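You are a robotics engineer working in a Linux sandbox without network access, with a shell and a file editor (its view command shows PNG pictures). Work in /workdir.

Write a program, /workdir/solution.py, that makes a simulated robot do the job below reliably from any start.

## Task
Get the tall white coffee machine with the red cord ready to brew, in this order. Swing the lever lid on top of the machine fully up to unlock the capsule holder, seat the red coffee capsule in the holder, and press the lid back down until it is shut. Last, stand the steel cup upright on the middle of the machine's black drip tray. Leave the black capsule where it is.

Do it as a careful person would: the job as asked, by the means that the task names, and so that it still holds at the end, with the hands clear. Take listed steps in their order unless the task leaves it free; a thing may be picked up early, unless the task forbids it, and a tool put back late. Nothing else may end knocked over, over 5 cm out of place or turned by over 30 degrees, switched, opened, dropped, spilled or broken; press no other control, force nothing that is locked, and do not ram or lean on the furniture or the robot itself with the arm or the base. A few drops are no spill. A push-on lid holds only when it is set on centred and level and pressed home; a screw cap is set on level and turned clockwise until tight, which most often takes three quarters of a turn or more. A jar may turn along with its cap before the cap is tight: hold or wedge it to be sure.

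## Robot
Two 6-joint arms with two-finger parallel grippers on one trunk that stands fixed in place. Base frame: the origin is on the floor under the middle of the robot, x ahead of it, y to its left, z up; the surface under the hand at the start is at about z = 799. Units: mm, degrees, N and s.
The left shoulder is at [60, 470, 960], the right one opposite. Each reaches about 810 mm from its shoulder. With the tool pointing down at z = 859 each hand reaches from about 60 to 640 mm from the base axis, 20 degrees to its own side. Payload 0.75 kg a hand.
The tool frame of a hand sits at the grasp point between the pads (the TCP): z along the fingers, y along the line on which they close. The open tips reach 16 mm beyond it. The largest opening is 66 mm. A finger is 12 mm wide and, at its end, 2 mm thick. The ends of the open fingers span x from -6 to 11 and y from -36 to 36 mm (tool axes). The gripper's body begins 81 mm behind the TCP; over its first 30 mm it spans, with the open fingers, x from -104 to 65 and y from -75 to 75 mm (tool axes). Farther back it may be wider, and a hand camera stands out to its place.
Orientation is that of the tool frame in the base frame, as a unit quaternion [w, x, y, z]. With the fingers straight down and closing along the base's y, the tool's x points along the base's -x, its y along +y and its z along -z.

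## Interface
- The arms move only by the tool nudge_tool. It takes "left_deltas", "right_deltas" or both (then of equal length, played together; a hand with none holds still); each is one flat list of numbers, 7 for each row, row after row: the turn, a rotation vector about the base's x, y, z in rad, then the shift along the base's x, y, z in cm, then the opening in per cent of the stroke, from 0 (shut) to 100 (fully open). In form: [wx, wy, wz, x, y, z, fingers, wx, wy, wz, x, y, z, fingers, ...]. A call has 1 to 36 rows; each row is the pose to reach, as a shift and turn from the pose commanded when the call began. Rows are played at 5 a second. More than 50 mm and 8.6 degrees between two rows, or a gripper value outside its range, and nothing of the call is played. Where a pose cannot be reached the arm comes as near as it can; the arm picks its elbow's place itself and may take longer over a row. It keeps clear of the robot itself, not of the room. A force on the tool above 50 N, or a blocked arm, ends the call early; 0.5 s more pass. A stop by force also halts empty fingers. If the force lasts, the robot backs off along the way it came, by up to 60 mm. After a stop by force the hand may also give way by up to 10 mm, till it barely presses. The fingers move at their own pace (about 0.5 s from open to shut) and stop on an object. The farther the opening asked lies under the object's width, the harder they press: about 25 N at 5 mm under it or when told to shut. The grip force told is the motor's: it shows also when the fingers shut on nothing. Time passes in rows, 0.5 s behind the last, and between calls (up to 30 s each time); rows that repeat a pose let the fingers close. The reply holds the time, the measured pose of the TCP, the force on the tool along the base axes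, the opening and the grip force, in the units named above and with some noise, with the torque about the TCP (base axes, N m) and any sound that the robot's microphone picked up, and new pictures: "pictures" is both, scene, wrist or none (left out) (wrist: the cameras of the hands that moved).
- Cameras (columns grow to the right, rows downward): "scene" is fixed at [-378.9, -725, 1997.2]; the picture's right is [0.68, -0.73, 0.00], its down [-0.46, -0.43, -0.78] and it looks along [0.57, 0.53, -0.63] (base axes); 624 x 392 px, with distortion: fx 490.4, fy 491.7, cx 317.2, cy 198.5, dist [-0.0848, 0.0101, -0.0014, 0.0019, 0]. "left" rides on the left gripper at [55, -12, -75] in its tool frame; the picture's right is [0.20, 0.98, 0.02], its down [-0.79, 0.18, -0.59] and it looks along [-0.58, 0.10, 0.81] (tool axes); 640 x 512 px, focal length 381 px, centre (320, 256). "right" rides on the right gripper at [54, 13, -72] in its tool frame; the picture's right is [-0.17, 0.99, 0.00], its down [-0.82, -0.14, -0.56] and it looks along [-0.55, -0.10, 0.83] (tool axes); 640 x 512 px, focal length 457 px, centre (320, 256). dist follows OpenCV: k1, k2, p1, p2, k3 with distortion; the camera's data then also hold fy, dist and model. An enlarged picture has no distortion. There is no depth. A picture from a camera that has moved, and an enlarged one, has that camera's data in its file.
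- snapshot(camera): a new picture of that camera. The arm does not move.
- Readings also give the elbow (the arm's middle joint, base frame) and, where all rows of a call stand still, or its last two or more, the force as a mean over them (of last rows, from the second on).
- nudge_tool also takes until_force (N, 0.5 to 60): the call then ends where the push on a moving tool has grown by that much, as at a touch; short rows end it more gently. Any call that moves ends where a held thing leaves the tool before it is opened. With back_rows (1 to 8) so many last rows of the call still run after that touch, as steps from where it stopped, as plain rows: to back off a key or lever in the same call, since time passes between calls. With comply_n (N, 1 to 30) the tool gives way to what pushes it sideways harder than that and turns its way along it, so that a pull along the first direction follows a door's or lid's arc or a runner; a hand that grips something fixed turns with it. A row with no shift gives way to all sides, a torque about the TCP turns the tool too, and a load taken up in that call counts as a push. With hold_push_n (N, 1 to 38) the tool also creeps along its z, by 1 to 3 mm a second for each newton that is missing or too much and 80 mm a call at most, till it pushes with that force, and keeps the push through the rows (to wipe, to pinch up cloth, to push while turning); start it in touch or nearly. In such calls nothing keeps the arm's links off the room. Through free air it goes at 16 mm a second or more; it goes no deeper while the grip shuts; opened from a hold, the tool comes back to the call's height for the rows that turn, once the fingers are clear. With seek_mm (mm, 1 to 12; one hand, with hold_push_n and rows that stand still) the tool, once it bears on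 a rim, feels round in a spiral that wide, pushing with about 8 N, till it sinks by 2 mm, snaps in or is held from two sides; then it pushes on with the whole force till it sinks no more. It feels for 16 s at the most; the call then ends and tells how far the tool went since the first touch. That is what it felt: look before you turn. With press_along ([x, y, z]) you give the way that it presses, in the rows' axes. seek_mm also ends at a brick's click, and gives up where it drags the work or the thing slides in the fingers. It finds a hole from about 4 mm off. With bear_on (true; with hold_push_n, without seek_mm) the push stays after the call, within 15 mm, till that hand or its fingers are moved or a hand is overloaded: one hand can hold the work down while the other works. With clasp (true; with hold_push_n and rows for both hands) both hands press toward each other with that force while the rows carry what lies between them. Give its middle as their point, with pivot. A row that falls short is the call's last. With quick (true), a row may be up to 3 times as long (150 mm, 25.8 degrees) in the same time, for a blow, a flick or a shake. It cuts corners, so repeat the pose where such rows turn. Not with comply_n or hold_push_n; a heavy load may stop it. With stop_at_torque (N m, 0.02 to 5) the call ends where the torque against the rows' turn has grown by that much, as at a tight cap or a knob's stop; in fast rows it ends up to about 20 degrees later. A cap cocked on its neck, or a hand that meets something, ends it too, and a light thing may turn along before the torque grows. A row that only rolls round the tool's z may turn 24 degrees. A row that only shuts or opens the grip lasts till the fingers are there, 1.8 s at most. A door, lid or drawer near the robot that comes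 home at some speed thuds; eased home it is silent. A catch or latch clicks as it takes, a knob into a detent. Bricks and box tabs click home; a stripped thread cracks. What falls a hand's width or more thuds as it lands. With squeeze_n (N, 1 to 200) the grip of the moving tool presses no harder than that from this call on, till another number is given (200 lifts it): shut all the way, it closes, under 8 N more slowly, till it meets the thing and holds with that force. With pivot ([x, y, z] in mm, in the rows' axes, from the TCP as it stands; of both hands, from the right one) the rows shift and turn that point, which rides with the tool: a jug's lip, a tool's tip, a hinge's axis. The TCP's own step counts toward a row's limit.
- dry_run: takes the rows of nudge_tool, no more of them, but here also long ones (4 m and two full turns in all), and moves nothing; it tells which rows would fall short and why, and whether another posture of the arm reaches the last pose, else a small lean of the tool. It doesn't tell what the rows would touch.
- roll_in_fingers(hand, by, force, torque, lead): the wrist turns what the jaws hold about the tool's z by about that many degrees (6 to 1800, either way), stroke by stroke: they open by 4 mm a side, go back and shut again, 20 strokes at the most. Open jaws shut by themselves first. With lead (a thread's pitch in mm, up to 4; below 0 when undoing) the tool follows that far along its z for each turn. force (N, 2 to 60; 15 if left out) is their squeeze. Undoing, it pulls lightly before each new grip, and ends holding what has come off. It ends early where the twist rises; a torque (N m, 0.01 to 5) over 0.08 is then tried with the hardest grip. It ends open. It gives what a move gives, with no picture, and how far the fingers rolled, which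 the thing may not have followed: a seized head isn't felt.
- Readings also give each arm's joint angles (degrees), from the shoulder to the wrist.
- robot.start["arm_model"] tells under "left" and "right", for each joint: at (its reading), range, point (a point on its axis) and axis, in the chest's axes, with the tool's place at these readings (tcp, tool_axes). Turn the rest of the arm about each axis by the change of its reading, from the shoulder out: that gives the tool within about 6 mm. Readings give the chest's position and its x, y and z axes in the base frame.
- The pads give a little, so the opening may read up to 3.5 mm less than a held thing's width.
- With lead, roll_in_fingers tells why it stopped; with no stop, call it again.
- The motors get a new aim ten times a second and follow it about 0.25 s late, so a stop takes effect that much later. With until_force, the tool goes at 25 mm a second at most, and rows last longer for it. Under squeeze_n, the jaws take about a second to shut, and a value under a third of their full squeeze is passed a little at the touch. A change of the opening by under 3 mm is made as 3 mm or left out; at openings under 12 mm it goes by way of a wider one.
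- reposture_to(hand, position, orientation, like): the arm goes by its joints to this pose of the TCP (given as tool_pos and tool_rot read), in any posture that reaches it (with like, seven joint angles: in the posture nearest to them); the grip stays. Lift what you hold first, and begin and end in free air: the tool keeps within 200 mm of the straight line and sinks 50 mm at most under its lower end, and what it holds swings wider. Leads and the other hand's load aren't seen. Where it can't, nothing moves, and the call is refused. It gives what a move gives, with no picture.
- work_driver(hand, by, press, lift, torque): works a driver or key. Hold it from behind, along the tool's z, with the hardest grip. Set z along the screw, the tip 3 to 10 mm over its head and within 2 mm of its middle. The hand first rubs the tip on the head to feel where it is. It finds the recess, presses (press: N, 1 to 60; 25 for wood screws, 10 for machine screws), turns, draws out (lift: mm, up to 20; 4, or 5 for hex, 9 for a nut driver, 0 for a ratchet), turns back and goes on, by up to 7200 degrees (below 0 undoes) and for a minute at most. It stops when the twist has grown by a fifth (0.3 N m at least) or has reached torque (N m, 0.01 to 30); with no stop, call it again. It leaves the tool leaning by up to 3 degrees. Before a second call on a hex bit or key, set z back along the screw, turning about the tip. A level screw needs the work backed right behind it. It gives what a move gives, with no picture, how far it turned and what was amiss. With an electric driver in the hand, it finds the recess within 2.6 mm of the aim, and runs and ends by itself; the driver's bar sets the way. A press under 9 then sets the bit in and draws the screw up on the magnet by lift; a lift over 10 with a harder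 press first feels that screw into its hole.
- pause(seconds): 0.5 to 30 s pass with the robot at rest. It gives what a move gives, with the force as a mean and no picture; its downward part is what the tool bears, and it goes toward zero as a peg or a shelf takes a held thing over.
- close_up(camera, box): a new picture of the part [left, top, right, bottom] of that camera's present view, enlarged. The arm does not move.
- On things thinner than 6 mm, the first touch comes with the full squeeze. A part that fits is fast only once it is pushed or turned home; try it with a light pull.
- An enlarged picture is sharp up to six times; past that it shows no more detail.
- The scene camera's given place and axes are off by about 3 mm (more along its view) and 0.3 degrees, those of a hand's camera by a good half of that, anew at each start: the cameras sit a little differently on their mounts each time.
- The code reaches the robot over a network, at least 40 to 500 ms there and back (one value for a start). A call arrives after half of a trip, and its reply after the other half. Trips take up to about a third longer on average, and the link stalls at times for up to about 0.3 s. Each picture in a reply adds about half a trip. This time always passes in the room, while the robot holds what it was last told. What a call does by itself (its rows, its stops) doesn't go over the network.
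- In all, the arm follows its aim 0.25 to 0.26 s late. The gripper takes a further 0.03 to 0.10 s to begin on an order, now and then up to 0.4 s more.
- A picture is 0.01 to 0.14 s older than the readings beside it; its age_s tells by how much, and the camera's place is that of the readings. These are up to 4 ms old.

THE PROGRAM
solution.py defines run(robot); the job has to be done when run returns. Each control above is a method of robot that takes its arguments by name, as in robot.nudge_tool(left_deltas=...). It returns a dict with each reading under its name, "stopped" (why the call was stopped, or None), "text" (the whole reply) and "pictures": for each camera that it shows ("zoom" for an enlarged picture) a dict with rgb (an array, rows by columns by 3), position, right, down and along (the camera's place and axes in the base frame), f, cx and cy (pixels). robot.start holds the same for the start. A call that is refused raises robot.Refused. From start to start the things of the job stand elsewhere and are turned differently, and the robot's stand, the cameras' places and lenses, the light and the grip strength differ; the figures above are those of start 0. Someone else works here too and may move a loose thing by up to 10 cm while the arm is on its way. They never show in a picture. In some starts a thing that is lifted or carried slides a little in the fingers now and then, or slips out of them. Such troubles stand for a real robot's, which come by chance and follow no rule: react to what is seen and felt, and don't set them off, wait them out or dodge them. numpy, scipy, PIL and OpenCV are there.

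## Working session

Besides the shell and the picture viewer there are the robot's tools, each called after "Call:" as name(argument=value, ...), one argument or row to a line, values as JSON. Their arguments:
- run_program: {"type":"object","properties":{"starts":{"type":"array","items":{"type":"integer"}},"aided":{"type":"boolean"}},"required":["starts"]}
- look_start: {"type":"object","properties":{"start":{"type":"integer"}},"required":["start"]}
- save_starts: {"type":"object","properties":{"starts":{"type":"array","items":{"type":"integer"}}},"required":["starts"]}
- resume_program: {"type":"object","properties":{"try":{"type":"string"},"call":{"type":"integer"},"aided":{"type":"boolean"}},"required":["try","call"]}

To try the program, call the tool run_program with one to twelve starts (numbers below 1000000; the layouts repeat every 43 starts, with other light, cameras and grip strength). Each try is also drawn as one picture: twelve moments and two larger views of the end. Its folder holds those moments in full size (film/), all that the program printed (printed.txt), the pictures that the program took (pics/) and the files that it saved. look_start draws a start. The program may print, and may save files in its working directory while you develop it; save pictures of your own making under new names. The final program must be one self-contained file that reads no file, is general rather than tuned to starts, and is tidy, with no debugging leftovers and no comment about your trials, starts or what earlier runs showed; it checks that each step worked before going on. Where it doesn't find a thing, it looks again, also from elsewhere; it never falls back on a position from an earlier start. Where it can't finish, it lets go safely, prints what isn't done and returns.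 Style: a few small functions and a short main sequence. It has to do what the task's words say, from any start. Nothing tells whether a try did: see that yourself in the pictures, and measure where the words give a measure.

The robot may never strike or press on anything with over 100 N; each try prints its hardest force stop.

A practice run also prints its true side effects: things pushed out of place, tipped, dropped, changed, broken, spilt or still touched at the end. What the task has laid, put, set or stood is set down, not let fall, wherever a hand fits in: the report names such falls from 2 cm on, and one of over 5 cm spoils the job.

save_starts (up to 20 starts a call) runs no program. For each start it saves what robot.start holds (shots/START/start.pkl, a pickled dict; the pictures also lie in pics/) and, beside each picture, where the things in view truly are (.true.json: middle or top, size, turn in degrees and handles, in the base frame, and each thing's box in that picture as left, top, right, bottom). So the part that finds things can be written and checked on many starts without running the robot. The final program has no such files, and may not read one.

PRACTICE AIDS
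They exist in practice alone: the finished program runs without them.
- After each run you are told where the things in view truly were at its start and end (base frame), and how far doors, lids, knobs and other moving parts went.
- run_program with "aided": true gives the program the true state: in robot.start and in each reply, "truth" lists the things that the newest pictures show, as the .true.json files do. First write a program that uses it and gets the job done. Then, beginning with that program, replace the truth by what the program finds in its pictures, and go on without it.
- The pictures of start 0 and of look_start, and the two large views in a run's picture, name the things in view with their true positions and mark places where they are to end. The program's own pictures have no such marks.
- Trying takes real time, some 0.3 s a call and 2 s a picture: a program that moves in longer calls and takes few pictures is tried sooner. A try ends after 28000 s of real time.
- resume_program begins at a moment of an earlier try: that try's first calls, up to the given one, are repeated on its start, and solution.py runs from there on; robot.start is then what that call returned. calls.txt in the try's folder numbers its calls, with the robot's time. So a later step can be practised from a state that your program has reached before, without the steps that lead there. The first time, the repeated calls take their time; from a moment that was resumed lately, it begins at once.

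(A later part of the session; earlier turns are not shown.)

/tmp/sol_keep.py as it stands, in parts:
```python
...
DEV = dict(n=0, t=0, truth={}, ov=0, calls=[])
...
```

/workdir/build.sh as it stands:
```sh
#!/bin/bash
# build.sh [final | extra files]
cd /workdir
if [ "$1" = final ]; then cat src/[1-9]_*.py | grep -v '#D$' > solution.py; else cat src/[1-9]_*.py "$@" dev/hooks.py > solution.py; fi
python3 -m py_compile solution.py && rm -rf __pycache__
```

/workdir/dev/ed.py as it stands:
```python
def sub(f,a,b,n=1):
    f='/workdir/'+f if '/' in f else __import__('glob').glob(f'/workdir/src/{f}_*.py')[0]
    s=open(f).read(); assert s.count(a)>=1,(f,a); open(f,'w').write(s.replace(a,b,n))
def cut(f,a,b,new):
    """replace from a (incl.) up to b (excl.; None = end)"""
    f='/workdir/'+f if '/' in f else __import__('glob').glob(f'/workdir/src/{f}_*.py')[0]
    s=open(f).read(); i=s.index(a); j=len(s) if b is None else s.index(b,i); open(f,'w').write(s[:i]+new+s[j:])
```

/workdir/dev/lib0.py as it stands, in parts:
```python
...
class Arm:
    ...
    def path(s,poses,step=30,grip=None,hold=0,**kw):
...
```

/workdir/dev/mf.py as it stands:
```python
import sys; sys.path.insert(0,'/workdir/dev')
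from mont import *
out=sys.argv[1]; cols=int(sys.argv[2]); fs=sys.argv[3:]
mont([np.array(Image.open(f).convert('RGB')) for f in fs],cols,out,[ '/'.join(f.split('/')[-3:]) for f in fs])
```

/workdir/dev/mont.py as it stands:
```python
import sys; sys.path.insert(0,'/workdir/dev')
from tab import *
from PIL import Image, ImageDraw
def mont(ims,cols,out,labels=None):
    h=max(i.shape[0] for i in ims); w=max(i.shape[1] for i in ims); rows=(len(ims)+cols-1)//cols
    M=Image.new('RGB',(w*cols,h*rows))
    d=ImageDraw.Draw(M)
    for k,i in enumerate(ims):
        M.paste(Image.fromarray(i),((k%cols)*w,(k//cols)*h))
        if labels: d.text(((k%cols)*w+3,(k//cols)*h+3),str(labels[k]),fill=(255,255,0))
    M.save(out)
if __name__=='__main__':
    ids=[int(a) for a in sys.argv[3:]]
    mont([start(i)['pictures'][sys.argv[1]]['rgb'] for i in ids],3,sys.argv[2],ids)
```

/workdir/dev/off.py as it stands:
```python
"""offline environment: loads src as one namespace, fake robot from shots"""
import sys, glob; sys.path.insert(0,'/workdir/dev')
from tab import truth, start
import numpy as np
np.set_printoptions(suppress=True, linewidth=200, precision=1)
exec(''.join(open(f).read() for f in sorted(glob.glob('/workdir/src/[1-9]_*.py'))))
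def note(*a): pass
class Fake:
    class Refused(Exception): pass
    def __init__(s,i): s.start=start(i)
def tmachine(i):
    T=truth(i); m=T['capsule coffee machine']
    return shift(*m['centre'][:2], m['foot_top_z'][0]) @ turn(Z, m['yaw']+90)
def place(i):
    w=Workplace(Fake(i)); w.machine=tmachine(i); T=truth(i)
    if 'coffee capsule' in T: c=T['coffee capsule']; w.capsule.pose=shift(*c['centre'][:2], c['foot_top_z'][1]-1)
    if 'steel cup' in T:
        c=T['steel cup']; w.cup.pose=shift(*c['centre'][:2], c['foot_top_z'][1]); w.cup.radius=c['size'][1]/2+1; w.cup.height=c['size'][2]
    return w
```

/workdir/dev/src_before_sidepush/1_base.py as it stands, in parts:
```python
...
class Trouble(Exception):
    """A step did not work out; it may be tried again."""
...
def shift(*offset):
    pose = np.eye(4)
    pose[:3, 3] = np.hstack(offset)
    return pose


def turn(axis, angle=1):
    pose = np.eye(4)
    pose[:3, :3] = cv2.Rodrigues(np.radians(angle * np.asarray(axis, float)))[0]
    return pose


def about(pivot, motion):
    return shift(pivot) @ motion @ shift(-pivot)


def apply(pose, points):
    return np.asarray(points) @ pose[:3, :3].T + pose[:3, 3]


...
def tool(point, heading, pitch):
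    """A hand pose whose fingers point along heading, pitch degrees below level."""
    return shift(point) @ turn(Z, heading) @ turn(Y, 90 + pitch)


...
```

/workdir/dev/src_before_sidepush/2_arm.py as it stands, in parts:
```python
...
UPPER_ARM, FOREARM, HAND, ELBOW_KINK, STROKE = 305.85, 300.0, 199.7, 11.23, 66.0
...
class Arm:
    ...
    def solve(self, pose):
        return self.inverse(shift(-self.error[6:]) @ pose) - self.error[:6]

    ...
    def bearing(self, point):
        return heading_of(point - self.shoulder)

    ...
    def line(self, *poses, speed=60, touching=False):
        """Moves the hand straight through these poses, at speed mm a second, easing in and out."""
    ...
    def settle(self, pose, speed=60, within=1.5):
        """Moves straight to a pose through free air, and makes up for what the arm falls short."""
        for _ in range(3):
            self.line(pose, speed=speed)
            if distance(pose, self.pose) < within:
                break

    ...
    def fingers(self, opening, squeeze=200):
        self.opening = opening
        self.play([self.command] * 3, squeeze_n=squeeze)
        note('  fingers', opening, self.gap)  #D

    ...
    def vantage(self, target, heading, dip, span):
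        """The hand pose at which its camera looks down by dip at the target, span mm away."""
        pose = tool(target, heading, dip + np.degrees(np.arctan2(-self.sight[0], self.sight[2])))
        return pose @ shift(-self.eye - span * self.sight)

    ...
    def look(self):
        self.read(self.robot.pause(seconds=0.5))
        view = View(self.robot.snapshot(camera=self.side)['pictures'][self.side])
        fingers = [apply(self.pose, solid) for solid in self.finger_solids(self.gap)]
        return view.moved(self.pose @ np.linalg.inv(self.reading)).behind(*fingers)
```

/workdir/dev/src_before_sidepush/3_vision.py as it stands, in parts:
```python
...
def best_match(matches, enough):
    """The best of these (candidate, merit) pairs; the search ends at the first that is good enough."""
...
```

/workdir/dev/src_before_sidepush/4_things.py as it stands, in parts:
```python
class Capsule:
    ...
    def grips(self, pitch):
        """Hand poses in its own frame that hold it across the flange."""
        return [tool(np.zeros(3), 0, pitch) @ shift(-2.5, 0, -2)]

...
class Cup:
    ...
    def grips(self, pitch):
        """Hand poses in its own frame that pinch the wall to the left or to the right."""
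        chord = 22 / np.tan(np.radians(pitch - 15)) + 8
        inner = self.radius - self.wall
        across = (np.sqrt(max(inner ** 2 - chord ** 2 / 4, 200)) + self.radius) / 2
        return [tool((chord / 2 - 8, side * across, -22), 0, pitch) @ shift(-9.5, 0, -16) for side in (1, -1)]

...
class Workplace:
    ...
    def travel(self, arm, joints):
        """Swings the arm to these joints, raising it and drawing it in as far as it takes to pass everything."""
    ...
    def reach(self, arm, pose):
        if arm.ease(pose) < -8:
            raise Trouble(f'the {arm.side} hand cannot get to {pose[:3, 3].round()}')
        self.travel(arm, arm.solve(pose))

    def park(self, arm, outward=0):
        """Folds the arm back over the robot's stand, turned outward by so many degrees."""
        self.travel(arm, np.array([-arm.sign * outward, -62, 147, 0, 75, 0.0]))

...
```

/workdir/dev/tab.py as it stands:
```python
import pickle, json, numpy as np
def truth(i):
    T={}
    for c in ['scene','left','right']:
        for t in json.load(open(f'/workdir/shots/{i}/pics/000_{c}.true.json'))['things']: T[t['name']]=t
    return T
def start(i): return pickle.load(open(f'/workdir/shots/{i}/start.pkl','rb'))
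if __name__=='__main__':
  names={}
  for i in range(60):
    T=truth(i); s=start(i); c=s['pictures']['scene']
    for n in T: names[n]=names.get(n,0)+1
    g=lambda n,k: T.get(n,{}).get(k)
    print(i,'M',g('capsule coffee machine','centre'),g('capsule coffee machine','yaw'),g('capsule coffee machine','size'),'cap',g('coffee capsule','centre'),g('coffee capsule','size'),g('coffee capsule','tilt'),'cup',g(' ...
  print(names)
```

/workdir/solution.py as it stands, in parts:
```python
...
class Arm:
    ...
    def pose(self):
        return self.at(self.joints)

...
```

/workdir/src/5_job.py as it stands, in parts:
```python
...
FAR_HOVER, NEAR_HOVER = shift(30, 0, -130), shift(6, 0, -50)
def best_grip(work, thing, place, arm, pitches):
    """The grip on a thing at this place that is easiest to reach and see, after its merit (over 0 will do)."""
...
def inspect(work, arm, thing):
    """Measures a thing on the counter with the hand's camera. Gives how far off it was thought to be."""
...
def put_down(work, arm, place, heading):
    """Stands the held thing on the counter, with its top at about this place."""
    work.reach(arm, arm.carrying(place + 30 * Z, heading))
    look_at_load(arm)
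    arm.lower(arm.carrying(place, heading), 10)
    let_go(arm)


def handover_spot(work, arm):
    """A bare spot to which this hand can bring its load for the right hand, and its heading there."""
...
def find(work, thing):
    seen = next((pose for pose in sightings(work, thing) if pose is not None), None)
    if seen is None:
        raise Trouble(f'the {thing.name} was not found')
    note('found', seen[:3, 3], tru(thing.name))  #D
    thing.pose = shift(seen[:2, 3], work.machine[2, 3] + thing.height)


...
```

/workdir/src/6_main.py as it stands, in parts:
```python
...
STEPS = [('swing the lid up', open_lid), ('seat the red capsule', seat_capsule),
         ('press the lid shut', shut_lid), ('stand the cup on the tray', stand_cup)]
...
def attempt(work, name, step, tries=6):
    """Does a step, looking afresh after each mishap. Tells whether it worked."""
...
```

```bash
cd /workdir && cp -r src dev/src_good1; grep -n "^def " dev/5_job_with_drag.py | grep -v -f <(grep -o "^def [a-z_]*" src/5_job.py); sed -n "/^def draw_/,/^def fetch/p" runs/031_start41/solution.py | head -40; cd dev; python3 -c "
from off import *
w=place(41)
print([round(float(np.hypot(*(place(i).cup.pose[:2,3]-w.right.shoulder[:2])))) for i in (10,13,20,21,22,25,31,37,39,41,42)])
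u=(w.cup.pose[:3,3]-w.right.shoulder)*(1,1,0); u/=np.linalg.norm(u)
for d in (0,20,30,40,50,60,70): print(820-d, round(best_grip(w,w.cup,w.cup.pose[:3,3]-d*u,w.right,w.cup.pitches)[0],1),end='; ')
"
```

```text
332:def draw_cup_near(work, arm):
def draw_cup_near(work, arm):
    """Drags the cup nearer with the very fingertips of the stretched arm."""
    cup = work.cup
    outward = turn(Z, arm.bearing(cup.pose[:3, 3]))
    arm.opening = STROKE
    work.reach(arm, cup.pose @ outward @ arm.vantage(-15 * Z, 0, 24, 230))
    inspect(work, arm, cup)
    pinches = [cup.pose @ outward @ tool((-short, 0, -8), 0, 20) @ shift(-16 * Z) for short in range(13, 28)]
    pinch, _ = best_match(((pinch, JOINT_RANGE[1, 1] - arm.solve(pinch)[1]) for pinch in pinches), -2)
    near = shift(6 * Z - 110 * outward[:3, 0]) @ pinch @ about(16 * Z, turn(Y, 14))
    note('pinch', [p is pinch for p in pinches].index(True) + 13, arm.solve(pinch), arm.solve(near))  #D
    work.travel(arm, arm.solve(near))
    arm.line(pinch, speed=40, touching=True)
    note('tips', tru(cup.name))  #D
    arm.look()  #D
    arm.fingers(0, cup.squeeze)
    note('tips', arm.gap, tru(cup.name))  #D
    arm.look()  #D
    arm.line(near, speed=40, touching=True)
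    note('drawn', arm.gap, tru(cup.name))  #D
    arm.fingers(STROKE)
    arm.line(near @ shift(-50 * Z))
    find(work, cup)


def ferry(work, thing):
    """Moves a thing to a bare spot that suits the right hand."""
    arm, _ = best_arm(work, thing)
    if arm is work.left:
        work.park(work.right)
    pick_up(work, arm, thing, thing.pitches)
    put_down(work, arm, *handover_spot(work, arm))
    work.park(work.left)


def fetch(work, thing):
[709, 716, 500, 713, 662, 642, 697, 624, 718, 820, 561]
820 -13.0; 800 -13.0; 790 -13.0; 780 -13.0; 770 -13.0; 760 -13.0; 750 -13.0; 
```

```bash
cd /workdir/dev; cat > t32.py <<'EOF'
from off import *
w=place(41); a=w.right; c=w.cup
u=(c.pose[:3,3]-a.shoulder)*(1,1,0); u/=np.linalg.norm(u)
for R in (720,730,740,750,760,770,780):
    p=c.pose[:3,3]-(820-R)*u
    s=f'{R} {best_grip(w,c,p,a,c.pitches)[0]:.0f}'
    for pitch in (36,30):
        g=shift(p)@turn(Z,a.bearing(p))@c.grips(pitch)[0]
        s+=f' |{pitch} '+' '.join(str(a.solve(q)[[1,2,4]].round().astype(int)) for q in (g,shift(25*Z)@g,g@FAR_HOVER))
    print(s)
print([(p,apply(c.grips(p)[0],(9.5,0,16)).round()) for p in (65,45,36,30)])
for i in range(43):
    w=place(i)
    if w.cup.pose is not None and w.capsule.pose is not None:
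        print(i,*[round(min(float(np.hypot(*(t.pose[:2,3]-a.shoulder[:2]))) for a in w.arms)) for t in (w.cup,w.capsule)], apply(np.linalg.inv(w.machine),w.cup.pose[:3,3])[:2].round().astype(int),end='; ')
EOF
python3 t32.py
```

```text
720 9 |36 [58 46 21] [56 45 25] [28 92  6] |30 [60 47 13] [57 47 16] [31 95  6]
730 5 |36 [62 40 25] [60 38 28] [30 89  7] |30 [63 41 17] [61 40 19] [32 92  5]
740 3 |36 [66 30 29] [65 28 33] [32 86  9] |30 [67 32 21] [65 31 24] [34 89  4]
750 -13 |36 [76 11 39] [73 11 41] [34 83 10] |30 [78 11 31] [75 11 34] [36 86  3]
760 -13 |36 [76 11 39] [74 11 41] [35 80 11] |30 [78 11 31] [75 11 34] [37 83  3]
770 -13 |36 [76 11 39] [74 11 41] [37 76 13] |30 [78 11 31] [75 11 34] [39 80  3]
780 -13 |36 [76 11 39] [74 11 41] [39 73 14] |30 [78 11 31] [75 11 33] [41 76  4]
[(65, array([  5.,  34., -22.])), (45, array([ 15.,  31., -22.])), (36, array([ 25.,  25., -22.])), (30, array([ 37.,  25., -22.]))]
0 361 426 [-159  767]; 1 405 472 [-53 743]; 2 455 548 [-91 647]; 3 548 540 [-74 671]; 4 489 579 [-103  656]; 5 514 430 [  6 637]; 6 443 490 [-37 658]; 7 397 516 [-152  750]; 8 466 380 [-68 570]; 9 290 427 [-167  663]; 10 709 588 [-146  713]; 11 498 433 [-60 580]; 12 508 441 [-37 722]; 13 716 508 [-14 665]; 14 236 406 [-177  752]; 15 508 491 [-32 615]; 16 308 458 [-194  713]; 17 453 395 [-114  588]; 18 423 508 [-140  598]; 19 333 419 [-205  610]; 20 500 566 [-215  512]; 21 713 661 [-86 617]; 22 662 643 [-178  628]; 23 408 281 [-62 623]; 24 265 369 [-153  770]; 25 642 503 [-190  697]; 26 238 352 [-186  727]; 27 332 421 [-92 702]; 28 447 398 [ -4 656]; 29 457 440 [-115  737]; 30 353 426 [-157  731]; 31 696 530 [-86 637]; 32 474 354 [-19 600]; 33 505 348 [  1 558]; 34 339 391 [-92 681]; 35 430 433 [-81 587]; 36 346 555 [-178  663]; 37 624 617 [-171  576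]; 38 540 401 [-30 525]; 39 718 568 [-84 638]; 40 397 422 [-102  730]; 41 820 690 [-36 699]; 42 561 628 [-149  484]; 
```

```bash
cd /workdir && cat > dev/dragtest.py <<'EOF'
attempt.__defaults__=(1,)
def rad():
    c = DEV['truth']['steel cup'][0]; return round(float(np.hypot(c['centre'][0]-60, c['centre'][1]+470)), 1), c['tilt']
def trial(short, depth, squeeze):
    def step(work):
        arm, cup = work.right, work.cup
        find(work, cup)
        outward = turn(Z, arm.bearing(cup.pose[:3, 3]))
        arm.opening = STROKE
        work.reach(arm, cup.pose @ outward @ arm.vantage(-15 * Z, 0, 30, 200))
        inspect(work, arm, cup)
        pinch = cup.pose @ outward @ tool((-short, 0, -depth), 0, 36) @ shift(-16 * Z)
        near = shift(-45 * outward[:3, 0]) @ pinch
        arm.line(near); arm.settle(pinch, speed=30); a = rad(); e = apply(np.linalg.inv(cup.pose @ outward) @ arm.pose, 16 * Z)
        arm.fingers(0, squeeze); b = rad(); g = arm.gap
        arm.line(shift(-15 * outward[:3, 0]) @ pinch, speed=30, touching=True); c = rad()
        if arm.gap > 20: arm.line(pinch, speed=30, touching=True)
        print(short, depth, squeeze, 'r', round(cup.radius, 1), 'at', e.round(1), a, 'shut', g, b, 'drawn', arm.gap, c)
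        arm.fingers(STROKE); arm.line(near @ shift(-40 * Z)); work.park(arm)
    return step
STEPS[:]=[('t', trial(*a)) for a in ((13, 8, 12), (18, 8, 12), (22, 8, 12), (25, 8, 12), (25, 8, 4), (28, 8, 4))]
EOF
./build.sh dev/dragtest.py
```

```text
(no output)
```

Call:
run_program(
  starts=[13,39],
  aided=true,
)

```text
start 13: the program ran to its end; ended at 51 s after 30 calls; force stops 0; side effects: none; picture: runs/044_start13/film.png
truly, at the start (base frame, mm): capsule lid middle [391.0, -838.0, 1143.0], turned to -0.0 degrees (shut 0.0, open 100.0); coffee capsule middle [549.0, -332.0, 813.0], turned 52.0 degrees; capsule holder top [386.0, -836.0, 1104.0], turned -120.0 degrees; steel cup middle [750.0, -279.0, 839.0], turned -139.0 degrees; coffee machine drip tray top [363.0, -823.0, 866.0], turned -120.0 degrees; long coffee key middle [319.0, -818.0, 1042.0], slid to -0.0 (shut 0.0, open 2.0); espresso key middle [337.0, -787.0, 1042.0], slid to -0.0 (shut 0.0, open 2.0); capsule coffee machine middle [430.0, -862.0, 961.0], turned -120.0 degrees
truly, at the end (base frame, mm): capsule lid middle [391.0, -838.0, 1143.0], turned to -0.0 degrees (shut 0.0, open 100.0); coffee capsule middle [549.0, -332.0, 813.0], turned 52.0 degrees; capsule holder top [386.0, -836.0, 1104.0], turned -120.0 degrees; steel cup middle [764.0, -280.0, 839.0], turned -147.0 degrees; coffee machine drip tray top [363.0, -823.0, 866.0], turned -120.0 degrees
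truly, parts that move: capsule lid turns from 0 (shut) to 100 (open) degrees: -0 at the start, -0 to -0 on the way, -0 at the end; long coffee key slides from 0 (shut) to 2 (open) mm: -0 at the start, -0 to -0 on the way, -0 at the end; espresso key slides from 0 (shut) to 2 (open) mm: -0 at the start, -0 to -0 on the way, -0 at the end; humidifier mist dial turns from 0 (shut) to 120 (open) degrees: 0 at the start, 0 to 0 on the way, 0 at the end; long counter near door turns from 0 (shut) to 100 (open) degrees: 0 at the start, 0 to 0 on the way, 0 at the end
Trying to t: the right arm was stopped: stopped in row 4 (right hand): the held thing left the tool; the commanded pose is now the measured one
Not done: t, t, t, t, t, t

start 39: the program ran to its end; ended at 119 s after 59 calls; force stops 0; side effects: none; picture: runs/044_start39/film.png
truly, at the start (base frame, mm): capsule lid middle [439.0, -768.0, 1147.0], turned to -0.0 degrees (shut 0.0, open 100.0); coffee capsule middle [599.0, -292.0, 816.0], turned -4.0 degrees; steel cup middle [724.0, -196.0, 840.0], turned -177.0 degrees; coffee machine drip tray top [412.0, -753.0, 870.0], turned -120.0 degrees; long coffee key middle [368.0, -748.0, 1046.0], slid to -0.0 (shut 0.0, open 2.0); espresso key middle [386.0, -717.0, 1046.0], slid to -0.0 (shut 0.0, open 2.0); capsule coffee machine middle [478.0, -791.0, 965.0], turned -120.0 degrees
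truly, at the end (base frame, mm): capsule lid middle [439.0, -768.0, 1147.0], turned to -0.0 degrees (shut 0.0, open 100.0); coffee capsule middle [599.0, -292.0, 816.0], turned -4.0 degrees; steel cup middle [791.0, -172.0, 840.0], turned 166.0 degrees; coffee machine drip tray top [412.0, -753.0, 870.0], turned -120.0 degrees; capsule coffee machine middle [478.0, -791.0, 965.0], turned -120.0 degrees
truly, parts that move: capsule lid turns from 0 (shut) to 100 (open) degrees: -0 at the start, -0 to -0 on the way, -0 at the end; long coffee key slides from 0 (shut) to 2 (open) mm: -0 at the start, -0 to -0 on the way, -0 at the end; espresso key slides from 0 (shut) to 2 (open) mm: -0 at the start, -0 to -0 on the way, -0 at the end; humidifier mist dial turns from 0 (shut) to 120 (open) degrees: 0 at the start, 0 to 0 on the way, 0 at the end; long counter near door turns from 0 (shut) to 100 (open) degrees: 0 at the start, 0 to 0 on the way, 0 at the end
13 8 12 r 37.7 at [-12.9  -1.1  -8.2] (726.1, 0) shut 0.0 (746.5, 0) drawn 0.0 (746.5, 0)
18 8 12 r 37.6 at [-18.3  -0.9  -8.4] (748.4, 0) shut 0.0 (769.6, 0) drawn 0.0 (769.9, 0)
22 8 12 r 37.7 at [-22.4  -1.7  -8.1] (772.3, 0) shut 0.0 (791.6, 3) drawn 0.0 (789.4, 0)
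Trying to t: the right hand cannot get to [ 692. -187.  919.]
Not done: t, t, t
```

```bash
cd /workdir && cat > dev/rolltest.py <<'EOF'
attempt.__defaults__=(1,)
def rad():
    c = DEV['truth']['steel cup'][0]; return round(float(np.hypot(c['centre'][0]-60, c['centre'][1]+470)), 1), c['centre'][2], c['tilt']
def step(work):
    arm, cup = work.right, work.cup
    find(work, cup)
    outward = turn(Z, arm.bearing(cup.pose[:3, 3]))
    arm.opening = STROKE
    work.reach(arm, cup.pose @ outward @ arm.vantage(-15 * Z, 0, 24, 230))
    inspect(work, arm, cup)
    grips = [cup.pose @ outward @ tool((-cup.radius - short, 0, -20), 0, pitch) @ shift(0, 0, -16) @ turn(Z, 90) @ shift(-4 * X)
             for short, pitch in [(-4, p) for p in range(56, 29, -2)] + [(s, 30) for s in range(-2, 9, 2)]]
    grip, ease = best_match(((grip, arm.ease(grip)) for grip in grips), -1)
    print([g is grip for g in grips].index(True), arm.solve(grip).round(), cup.radius)
    work.travel(arm, arm.solve(shift(15 * Z) @ grip @ shift(-60 * Z)))
    arm.line(grip, speed=40)
    print('at', apply(np.linalg.inv(cup.pose @ outward) @ arm.pose, 16 * Z).round(1), rad()); arm.look()
    arm.fingers(0, 12); print('shut', arm.gap, rad()); arm.look()
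    arm.fingers(0, 25); print('shut', arm.gap, rad())
    side = np.sign(grip[2, 1])
    arm.held, arm.held_at = cup, shift(4, side * (cup.radius - 1), 0) @ turn(X, 180)
    arm.line(shift(18 * Z) @ arm.pose @ shift(-30 * Z), speed=40); arm.look(); print('up', arm.gap, rad())
    put_down(work, arm, *handover_spot(work, arm)); print('put', rad())
STEPS[:]=[('t', step)]
_run0=run
def run(robot):
    for c in ('left','right','scene'):
        if c not in robot.start['pictures']: robot.start['pictures'][c]=robot.snapshot(camera=c)['pictures'][c]
    _run0(robot)
EOF
./build.sh dev/rolltest.py
```

```text
(no output)
```

Call:
run_program(
  starts=[41,84],
  aided=true,
)

```text
start 41: the program ran to its end; ended at 66 s after 34 calls; force stops 0; side effects: steel cup tipped; picture: runs/045_start41/film.png
truly, at the start (base frame, mm): capsule lid middle [471.0, -782.0, 1138.0], turned to -0.0 degrees (shut 0.0, open 100.0); coffee capsule middle [730.0, -304.0, 808.0], turned -58.0 degrees; capsule holder top [467.0, -780.0, 1099.0], turned -120.0 degrees; steel cup middle [828.0, -182.0, 837.0], turned 159.0 degrees; coffee machine drip tray top [444.0, -767.0, 861.0], turned -120.0 degrees; long coffee key middle [400.0, -762.0, 1037.0], slid to -0.0 (shut 0.0, open 2.0); espresso key middle [418.0, -731.0, 1037.0], slid to -0.0 (shut 0.0, open 2.0); capsule coffee machine middle [510.0, -805.0, 956.0], turned -120.0 degrees
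truly, at the end (base frame, mm): capsule lid middle [471.0, -782.0, 1138.0], turned to -0.0 degrees (shut 0.0, open 100.0); coffee capsule middle [730.0, -304.0, 808.0], turned -58.0 degrees; capsule holder top [467.0, -780.0, 1099.0], turned -120.0 degrees; steel cup middle [908.0, -113.0, 827.0], turned 140.0 degrees; coffee machine drip tray top [444.0, -767.0, 861.0], turned -120.0 degrees
truly, parts that move: capsule lid turns from 0 (shut) to 100 (open) degrees: -0 at the start, -0 to -0 on the way, -0 at the end; long coffee key slides from 0 (shut) to 2 (open) mm: -0 at the start, -0 to -0 on the way, -0 at the end; espresso key slides from 0 (shut) to 2 (open) mm: -0 at the start, -0 to -0 on the way, -0 at the end; humidifier mist dial turns from 0 (shut) to 120 (open) degrees: 0 at the start, 0 to 0 on the way, 0 at the end; long counter near door turns from 0 (shut) to 100 (open) degrees: 0 at the start, 0 to 0 on the way, 0 at the end
18 [19. 68. 32.  3. 21. 89.] 36.788995931880166
at [-43.2  -5.5 -19.6] (820.2, 837.0, 0)
shut 18.4 (814.1, 840.0, 9)
Trying to t: the right arm was stopped: stopped in row 2 (right hand): the held thing left the tool; the commanded pose is now the measured one
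Not done: t

start 84: the program ran to its end; ended at 25 s after 21 calls; force stops 0; side effects: none; picture: runs/045_start84/film.png
truly, at the start (base frame, mm): capsule lid middle [471.0, -782.0, 1138.0], turned to -0.0 degrees (shut 0.0, open 100.0); coffee capsule middle [730.0, -304.0, 808.0], turned -58.0 degrees; steel cup middle [828.0, -182.0, 837.0], turned 159.0 degrees; coffee machine drip tray top [444.0, -767.0, 861.0], turned -120.0 degrees; long coffee key middle [400.0, -762.0, 1037.0], slid to -0.0 (shut 0.0, open 2.0); espresso key middle [418.0, -731.0, 1037.0], slid to -0.0 (shut 0.0, open 2.0); capsule coffee machine middle [510.0, -805.0, 956.0], turned -120.0 degrees
truly, at the end (base frame, mm): capsule lid middle [471.0, -782.0, 1138.0], turned to -0.0 degrees (shut 0.0, open 100.0); coffee capsule middle [730.0, -304.0, 808.0], turned -58.0 degrees; steel cup middle [828.0, -182.0, 837.0], turned 159.0 degrees; coffee machine drip tray top [444.0, -767.0, 861.0], turned -120.0 degrees; espresso key middle [418.0, -731.0, 1037.0], slid to -0.0 (shut 0.0, open 2.0); long coffee key middle [400.0, -762.0, 1037.0], slid to -0.0 (shut 0.0, open 2.0)
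truly, parts that move: capsule lid turns from 0 (shut) to 100 (open) degrees: -0 at the start, -0 to -0 on the way, -0 at the end; long coffee key slides from 0 (shut) to 2 (open) mm: -0 at the start, -0 to -0 on the way, -0 at the end; espresso key slides from 0 (shut) to 2 (open) mm: -0 at the start, -0 to -0 on the way, -0 at the end
Trying to t: the right hand cannot get to [ 705. -198.  916.]
Not done: t
```

```bash
cd /workdir && python3 dev/mf.py dev/m1.png 3 $(ls runs/045_start41/pics/*right*.png | tail -3) && python3 -c "
from PIL import Image
i=Image.open('dev/m1.png'); i.resize((1200,i.height*1200//i.width)).save('dev/m1.png')"; tail -12 runs/045_start41/log.txt | cut -c1-150 | head -7; grep -e found -e machine runs/045_start84/log.txt | cut -c1-120
```

```text
32   !! nudge_tool {'stopped': 'stopped in row 4 (right hand): the held thing left the tool; the commanded pose is now the measured one', 'stopped in 
32  travel right [(0, 0)] -2.0
33   mv r 26 [185.3 -476.4 1031.2] e [2.4 -0.6 23.5] q [-6 -61 142 4 79 -7] F [8 0 6] 0.0
33  travel right [(0, 0)] -3.6
34   mv r 2 [182.5 -473.8 1008.7] e [-0.6 1.3 0.6] q [-1 -62 147 1 75 -1] F [5 -3 8] 0.0
34  travel left [(0, 0)] -3.2
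34  travel left [(0, 0)] -3.2
4 scene machine [514.6 -809.4 798 ] -29.8 0.87
4   machine [513.4 -808.6 796.3] -29.8
20 found [831.7 -191.1 876.3] c=[828 -182 837] t=0 a=20
```

View /workdir/dev/m1.png

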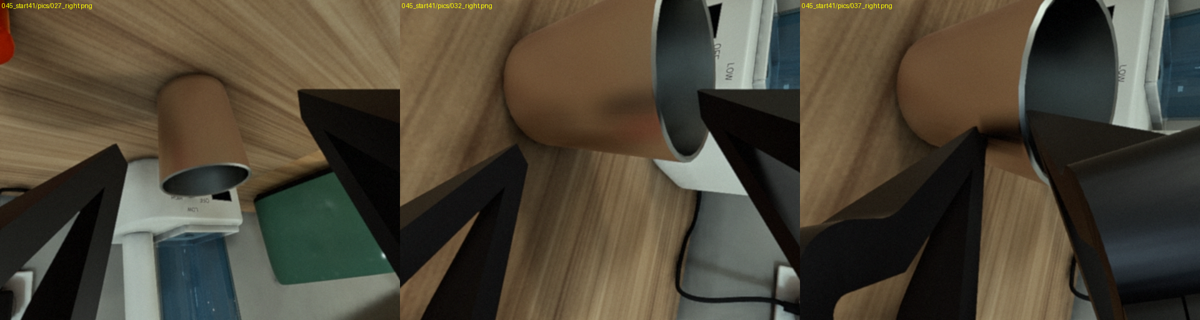

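```bash
cd /workdir && cat > /tmp/e6.py <<'EOF'
import sys; sys.path.insert(0,'/workdir/dev')
from ed import *
f='dev/rolltest.py'
sub(f,'0, 24, 230','0, 24, 250')
cut(f,"    print('at'","    put_down",'''    s = ['at', apply(np.linalg.inv(cup.pose @ outward) @ arm.pose, 16 * Z).round(1), rad()]
    arm.fingers(0, 6); s += ['shut', arm.gap, rad()]
    tips = apply(grip, 16 * Z)
    for back, more in ((40, 14), (110, 38)):
        try: arm.line(shift(-back * outward[:3, 0] + back / 9 * Z) @ about(tips, turn(outward[:3, 1], more)) @ grip, speed=40, touching=True); arm.look()
        except Trouble: print(*s, 'LOST'); raise
        s += ['back', arm.gap, rad()]
    arm.fingers(0, 12)
    side = np.sign(grip[2, 1])
    arm.held, arm.held_at = cup, shift(4, side * (cup.radius - 1), 0) @ turn(X, 180)
    arm.line(shift(18 * Z) @ arm.pose, speed=40); arm.look(); print(*s, 'up', arm.gap, rad())
''')
EOF
python3 /tmp/e6.py; ./build.sh dev/rolltest.py
```

```text
(no output)
```

Call:
run_program(
  starts=[41,84,127],
  aided=true,
)

```text
start 41: the program ran to its end; ended at 62 s after 30 calls; force stops 0; side effects: none; picture: runs/046_start41/film.png
truly, at the start (base frame, mm): capsule lid middle [471.0, -782.0, 1138.0], turned to -0.0 degrees (shut 0.0, open 100.0); coffee capsule middle [730.0, -304.0, 808.0], turned -58.0 degrees; capsule holder top [467.0, -780.0, 1099.0], turned -120.0 degrees; steel cup middle [828.0, -182.0, 837.0], turned 159.0 degrees; coffee machine drip tray top [444.0, -767.0, 861.0], turned -120.0 degrees; long coffee key middle [400.0, -762.0, 1037.0], slid to -0.0 (shut 0.0, open 2.0); espresso key middle [418.0, -731.0, 1037.0], slid to -0.0 (shut 0.0, open 2.0); capsule coffee machine middle [510.0, -805.0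, 956.0], turned -120.0 degrees
truly, at the end (base frame, mm): capsule lid middle [471.0, -782.0, 1138.0], turned to -0.0 degrees (shut 0.0, open 100.0); coffee capsule middle [730.0, -304.0, 808.0], turned -58.0 degrees; capsule holder top [467.0, -780.0, 1099.0], turned -120.0 degrees; steel cup middle [823.0, -186.0, 837.0], turned 152.0 degrees; coffee machine drip tray top [444.0, -767.0, 861.0], turned -120.0 degrees
truly, parts that move: capsule lid turns from 0 (shut) to 100 (open) degrees: -0 at the start, -0 to -0 on the way, -0 at the end; long coffee key slides from 0 (shut) to 2 (open) mm: -0 at the start, -0 to -0 on the way, -0 at the end; espresso key slides from 0 (shut) to 2 (open) mm: -0 at the start, -0 to -0 on the way, -0 at the end; humidifier mist dial turns from 0 (shut) to 120 (open) degrees: 0 at the start, 0 to 0 on the way, 0 at the end; long counter near door turns from 0 (shut) to 100 (open) degrees: 0 at the start, 0 to 0 on the way, 0 at the end
18 [19. 69. 30.  3. 22. 89.] 36.788894002034304
at [-43.2  -6.8 -20.5] (820.2, 837.0, 0) shut 19.4 (814.1, 840.0, 8) LOST
Trying to t: the right arm was stopped: stopped in row 7 (right hand): the held thing left the tool; the commanded pose is now the measured one
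Not done: t

start 84: the program ran to its end; ended at 69 s after 42 calls; force stops 0; side effects: none; picture: runs/046_start84/film.png
truly, at the start (base frame, mm): capsule lid middle [471.0, -782.0, 1138.0], turned to -0.0 degrees (shut 0.0, open 100.0); coffee capsule middle [730.0, -304.0, 808.0], turned -58.0 degrees; steel cup middle [828.0, -182.0, 837.0], turned 159.0 degrees; coffee machine drip tray top [444.0, -767.0, 861.0], turned -120.0 degrees; long coffee key middle [400.0, -762.0, 1037.0], slid to -0.0 (shut 0.0, open 2.0); espresso key middle [418.0, -731.0, 1037.0], slid to -0.0 (shut 0.0, open 2.0); capsule coffee machine middle [510.0, -805.0, 956.0], turned -120.0 degrees
truly, at the end (base frame, mm): capsule lid middle [471.0, -782.0, 1138.0], turned to -0.0 degrees (shut 0.0, open 100.0); coffee capsule middle [730.0, -304.0, 808.0], turned -58.0 degrees; steel cup middle [858.0, -271.0, 837.0], turned 160.0 degrees; coffee machine drip tray top [444.0, -767.0, 861.0], turned -120.0 degrees; long coffee key middle [400.0, -762.0, 1037.0], slid to -0.0 (shut 0.0, open 2.0); capsule coffee machine middle [510.0, -805.0, 956.0], turned -120.0 degrees
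truly, parts that move: capsule lid turns from 0 (shut) to 100 (open) degrees: -0 at the start, -0 to -0 on the way, -0 at the end; long coffee key slides from 0 (shut) to 2 (open) mm: -0 at the start, -0 to -0 on the way, -0 at the end; espresso key slides from 0 (shut) to 2 (open) mm: -0 at the start, -0 to -0 on the way, -0 at the end; humidifier mist dial turns from 0 (shut) to 120 (open) degrees: 0 at the start, 0 to 0 on the way, 0 at the end; long counter near door turns from 0 (shut) to 100 (open) degrees: 0 at the start, 0 to 0 on the way, 0 at the end
18 [19. 69. 30.  2. 22. 91.] 37.09906112051806
at [-42.7  -5.3 -19.5] (822.4, 837.0, 0) shut 0.2 (822.4, 837.0, 0) back 0.2 (822.4, 837.0, 0) back 0.2 (822.4, 837.0, 0) up 0.2 (822.4, 837.0, 0)
Trying to t: the steel cup is not in the fingers
Not done: t

start 127: the program ran to its end; ended at 25 s after 20 calls; force stops 0; side effects: none; picture: runs/046_start127/film.png
truly, at the start (base frame, mm): capsule lid middle [471.0, -782.0, 1138.0], turned to -0.0 degrees (shut 0.0, open 100.0); coffee capsule middle [730.0, -304.0, 808.0], turned -58.0 degrees; capsule holder top [467.0, -780.0, 1099.0], turned -120.0 degrees; steel cup middle [828.0, -182.0, 837.0], turned 159.0 degrees; coffee machine drip tray top [444.0, -767.0, 861.0], turned -120.0 degrees; long coffee key middle [400.0, -762.0, 1037.0], slid to -0.0 (shut 0.0, open 2.0); espresso key middle [418.0, -731.0, 1037.0], slid to -0.0 (shut 0.0, open 2.0); capsule coffee machine middle [510.0, -805.0, 956.0], turned -120.0 degrees
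truly, at the end (base frame, mm): capsule lid middle [471.0, -782.0, 1138.0], turned to -0.0 degrees (shut 0.0, open 100.0); coffee capsule middle [730.0, -304.0, 808.0], turned -58.0 degrees; steel cup middle [828.0, -182.0, 837.0], turned 159.0 degrees; coffee machine drip tray top [444.0, -767.0, 861.0], turned -120.0 degrees; espresso key middle [418.0, -731.0, 1037.0], slid to -0.0 (shut 0.0, open 2.0); long coffee key middle [400.0, -762.0, 1037.0], slid to -0.0 (shut 0.0, open 2.0)
truly, parts that move: capsule lid turns from 0 (shut) to 100 (open) degrees: -0 at the start, -0 to -0 on the way, -0 at the end; long coffee key slides from 0 (shut) to 2 (open) mm: -0 at the start, -0 to -0 on the way, -0 at the end; espresso key slides from 0 (shut) to 2 (open) mm: -0 at the start, -0 to -0 on the way, -0 at the end
Trying to t: the right hand cannot get to [ 686. -214.  925.]
Not done: t
```

```bash
cd /workdir && cat > /tmp/e7.py <<'EOF'
import sys; sys.path.insert(0,'/workdir/dev')
from ed import *
f='dev/rolltest.py'
cut(f,"def step(","STEPS[:]",'''def over_rim(work, arm, inside, pitch):
    """The rolled, open hand's pose at which its upper finger lies on the cup's near rim, this far from its tip."""
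    outward = work.cup.pose @ turn(Z, arm.bearing(work.cup.pose[:3, 3]))
    return outward @ tool(-work.cup.radius * X, 0, pitch) @ turn(Z, 90) @ shift(-4, -STROKE / 2, inside - 16)

def step(work):
    arm, cup = work.right, work.cup
    find(work, cup)
    arm.opening = STROKE
    for _ in range(4):
        pitch, ease = best_match(((p, arm.ease(over_rim(work, arm, 14, p))) for p in range(44, 19, -2)), 0)
        if ease < -3:
            raise Trouble('the cup stands out of reach')
        work.reach(arm, over_rim(work, arm, -130, pitch + 18) @ shift(25 * X))
        if inspect(work, arm, cup) < 25:
            arm.settle(over_rim(work, arm, -45, pitch + 8), within=4)
            if inspect(work, arm, cup) < 12:
                break
    pitch, ease = best_match(((p, arm.ease(over_rim(work, arm, 14, p))) for p in range(44, 19, -2)), 0)
    hook = over_rim(work, arm, 14, pitch)
    outward = turn(Z, arm.bearing(cup.pose[:3, 3]))
    s = [pitch, arm.solve(hook).round()]
    arm.line(shift(9 * Z) @ hook @ shift(-25 * Z), shift(9 * Z) @ hook, speed=40)
    arm.line(shift(-2 * Z) @ hook, speed=25, touching=True); arm.look()
    s += ['hook', (arm.pose - hook)[:3, 3].round(), rad()]
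    arm.line(shift(-6 * Z - 22 * outward[:3, 0]) @ over_rim(work, arm, 14, pitch + 8), speed=25, touching=True); arm.look()
    s += ['pull', rad()]
    arm.fingers(0, 8); arm.look(); s += ['shut', arm.gap, rad()]
    print(*s)
    arm.fingers(0, 20)
    arm.held, arm.held_at = cup, shift(4, cup.radius - 1, 0) @ turn(X, 180)
    arm.line(shift(18 * Z) @ arm.pose @ shift(-20 * Z), speed=40); arm.look(); print('up', arm.gap, rad())
    put_down(work, arm, *handover_spot(work, arm)); print('put', rad())
''')
sub(f,'(1,)','(2,)')
EOF
python3 /tmp/e7.py; ./build.sh dev/rolltest.py
```

```text
(no output)
```

Call:
run_program(
  starts=[41,84,127],
  aided=true,
)

```text
start 41: the program ran to its end; ended at 50 s after 29 calls; force stops 0; side effects: none; picture: runs/047_start41/film.png
truly, at the start (base frame, mm): capsule lid middle [471.0, -782.0, 1138.0], turned to -0.0 degrees (shut 0.0, open 100.0); coffee capsule middle [730.0, -304.0, 808.0], turned -58.0 degrees; capsule holder top [467.0, -780.0, 1099.0], turned -120.0 degrees; steel cup middle [828.0, -182.0, 837.0], turned 159.0 degrees; coffee machine drip tray top [444.0, -767.0, 861.0], turned -120.0 degrees; long coffee key middle [400.0, -762.0, 1037.0], slid to -0.0 (shut 0.0, open 2.0); espresso key middle [418.0, -731.0, 1037.0], slid to -0.0 (shut 0.0, open 2.0); capsule coffee machine middle [510.0, -805.0, 956.0], turned -120.0 degrees
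truly, at the end (base frame, mm): capsule lid middle [471.0, -782.0, 1138.0], turned to -0.0 degrees (shut 0.0, open 100.0); coffee capsule middle [730.0, -304.0, 808.0], turned -58.0 degrees; capsule holder top [467.0, -780.0, 1099.0], turned -120.0 degrees; steel cup middle [892.0, -156.0, 837.0], turned 159.0 degrees; coffee machine drip tray top [444.0, -767.0, 861.0], turned -120.0 degrees; capsule coffee machine middle [510.0, -805.0, 956.0], turned -120.0 degrees
truly, parts that move: capsule lid turns from 0 (shut) to 100 (open) degrees: -0 at the start, -0 to -0 on the way, -0 at the end; long coffee key slides from 0 (shut) to 2 (open) mm: -0 at the start, -0 to -0 on the way, -0 at the end; espresso key slides from 0 (shut) to 2 (open) mm: -0 at the start, -0 to -0 on the way, -0 at the end; humidifier mist dial turns from 0 (shut) to 120 (open) degrees: 0 at the start, 0 to 0 on the way, 0 at the end; long counter near door turns from 0 (shut) to 100 (open) degrees: 0 at the start, 0 to 0 on the way, 0 at the end
Trying to t: the steel cup does not stand where it was expected
Trying to t: the cup stands out of reach
Not done: t

start 84: the program ran to its end; ended at 41 s after 30 calls; force stops 0; side effects: none; picture: runs/047_start84/film.png
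truly, at the start (base frame, mm): capsule lid middle [471.0, -782.0, 1138.0], turned to -0.0 degrees (shut 0.0, open 100.0); coffee capsule middle [730.0, -304.0, 808.0], turned -58.0 degrees; steel cup middle [828.0, -182.0, 837.0], turned 159.0 degrees; coffee machine drip tray top [444.0, -767.0, 861.0], turned -120.0 degrees; long coffee key middle [400.0, -762.0, 1037.0], slid to -0.0 (shut 0.0, open 2.0); espresso key middle [418.0, -731.0, 1037.0], slid to -0.0 (shut 0.0, open 2.0); capsule coffee machine middle [510.0, -805.0, 956.0], turned -120.0 degrees
truly, at the end (base frame, mm): capsule lid middle [471.0, -782.0, 1138.0], turned to -0.0 degrees (shut 0.0, open 100.0); coffee capsule middle [730.0, -304.0, 808.0], turned -58.0 degrees; steel cup middle [858.0, -88.0, 837.0], turned 159.0 degrees; coffee machine drip tray top [444.0, -767.0, 861.0], turned -120.0 degrees; espresso key middle [418.0, -731.0, 1037.0], slid to -0.0 (shut 0.0, open 2.0); long coffee key middle [400.0, -762.0, 1037.0], slid to -0.0 (shut 0.0, open 2.0); capsule coffee machine middle [510.0, -805.0, 956.0], turned -120.0 degrees
truly, parts that move: capsule lid turns from 0 (shut) to 100 (open) degrees: -0 at the start, -0 to -0 on the way, -0 at the end; long coffee key slides from 0 (shut) to 2 (open) mm: -0 at the start, -0 to -0 on the way, -0 at the end; espresso key slides from 0 (shut) to 2 (open) mm: -0 at the start, -0 to -0 on the way, -0 at the end; humidifier mist dial turns from 0 (shut) to 120 (open) degrees: 0 at the start, 0 to 0 on the way, 0 at the end; long counter near door turns from 0 (shut) to 100 (open) degrees: 0 at the start, 0 to 0 on the way, 0 at the end
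Trying to t: the steel cup does not stand where it was expected
Trying to t: the cup stands out of reach
Not done: t

start 127: the program ran to its end; ended at 26 s after 22 calls; force stops 0; side effects: none; picture: runs/047_start127/film.png
truly, at the start (base frame, mm): capsule lid middle [471.0, -782.0, 1138.0], turned to -0.0 degrees (shut 0.0, open 100.0); coffee capsule middle [730.0, -304.0, 808.0], turned -58.0 degrees; capsule holder top [467.0, -780.0, 1099.0], turned -120.0 degrees; steel cup middle [828.0, -182.0, 837.0], turned 159.0 degrees; coffee machine drip tray top [444.0, -767.0, 861.0], turned -120.0 degrees; long coffee key middle [400.0, -762.0, 1037.0], slid to -0.0 (shut 0.0, open 2.0); espresso key middle [418.0, -731.0, 1037.0], slid to -0.0 (shut 0.0, open 2.0); capsule coffee machine middle [510.0, -805.0, 956.0], turned -120.0 degrees
truly, at the end (base frame, mm): capsule lid middle [471.0, -782.0, 1138.0], turned to -0.0 degrees (shut 0.0, open 100.0); coffee capsule middle [730.0, -304.0, 808.0], turned -58.0 degrees; steel cup middle [828.0, -182.0, 837.0], turned 159.0 degrees; coffee machine drip tray top [444.0, -767.0, 861.0], turned -120.0 degrees; espresso key middle [418.0, -731.0, 1037.0], slid to -0.0 (shut 0.0, open 2.0); long coffee key middle [400.0, -762.0, 1037.0], slid to -0.0 (shut 0.0, open 2.0)
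truly, parts that move: capsule lid turns from 0 (shut) to 100 (open) degrees: -0 at the start, -0 to -0 on the way, -0 at the end; long coffee key slides from 0 (shut) to 2 (open) mm: -0 at the start, -0 to -0 on the way, -0 at the end; espresso key slides from 0 (shut) to 2 (open) mm: -0 at the start, -0 to -0 on the way, -0 at the end
Trying to t: the cup stands out of reach
Trying to t: the cup stands out of reach
Not done: t
```

```bash
cd /workdir && ls && diff -r src dev/src_good1 && echo same; cat build.sh; ./build.sh final; wc solution.py
```

```text
build.sh
dev
lg
pics
runs
shots
solution.py
src
start0
same
#!/bin/bash
# build.sh [final | extra files]
cd /workdir
if [ "$1" = final ]; then cat src/[1-9]_*.py | grep -v '#D$' > solution.py; else cat src/[1-9]_*.py "$@" dev/hooks.py > solution.py; fi
python3 -m py_compile solution.py && rm -rf __pycache__
 1370  7949 63740 solution.py
```

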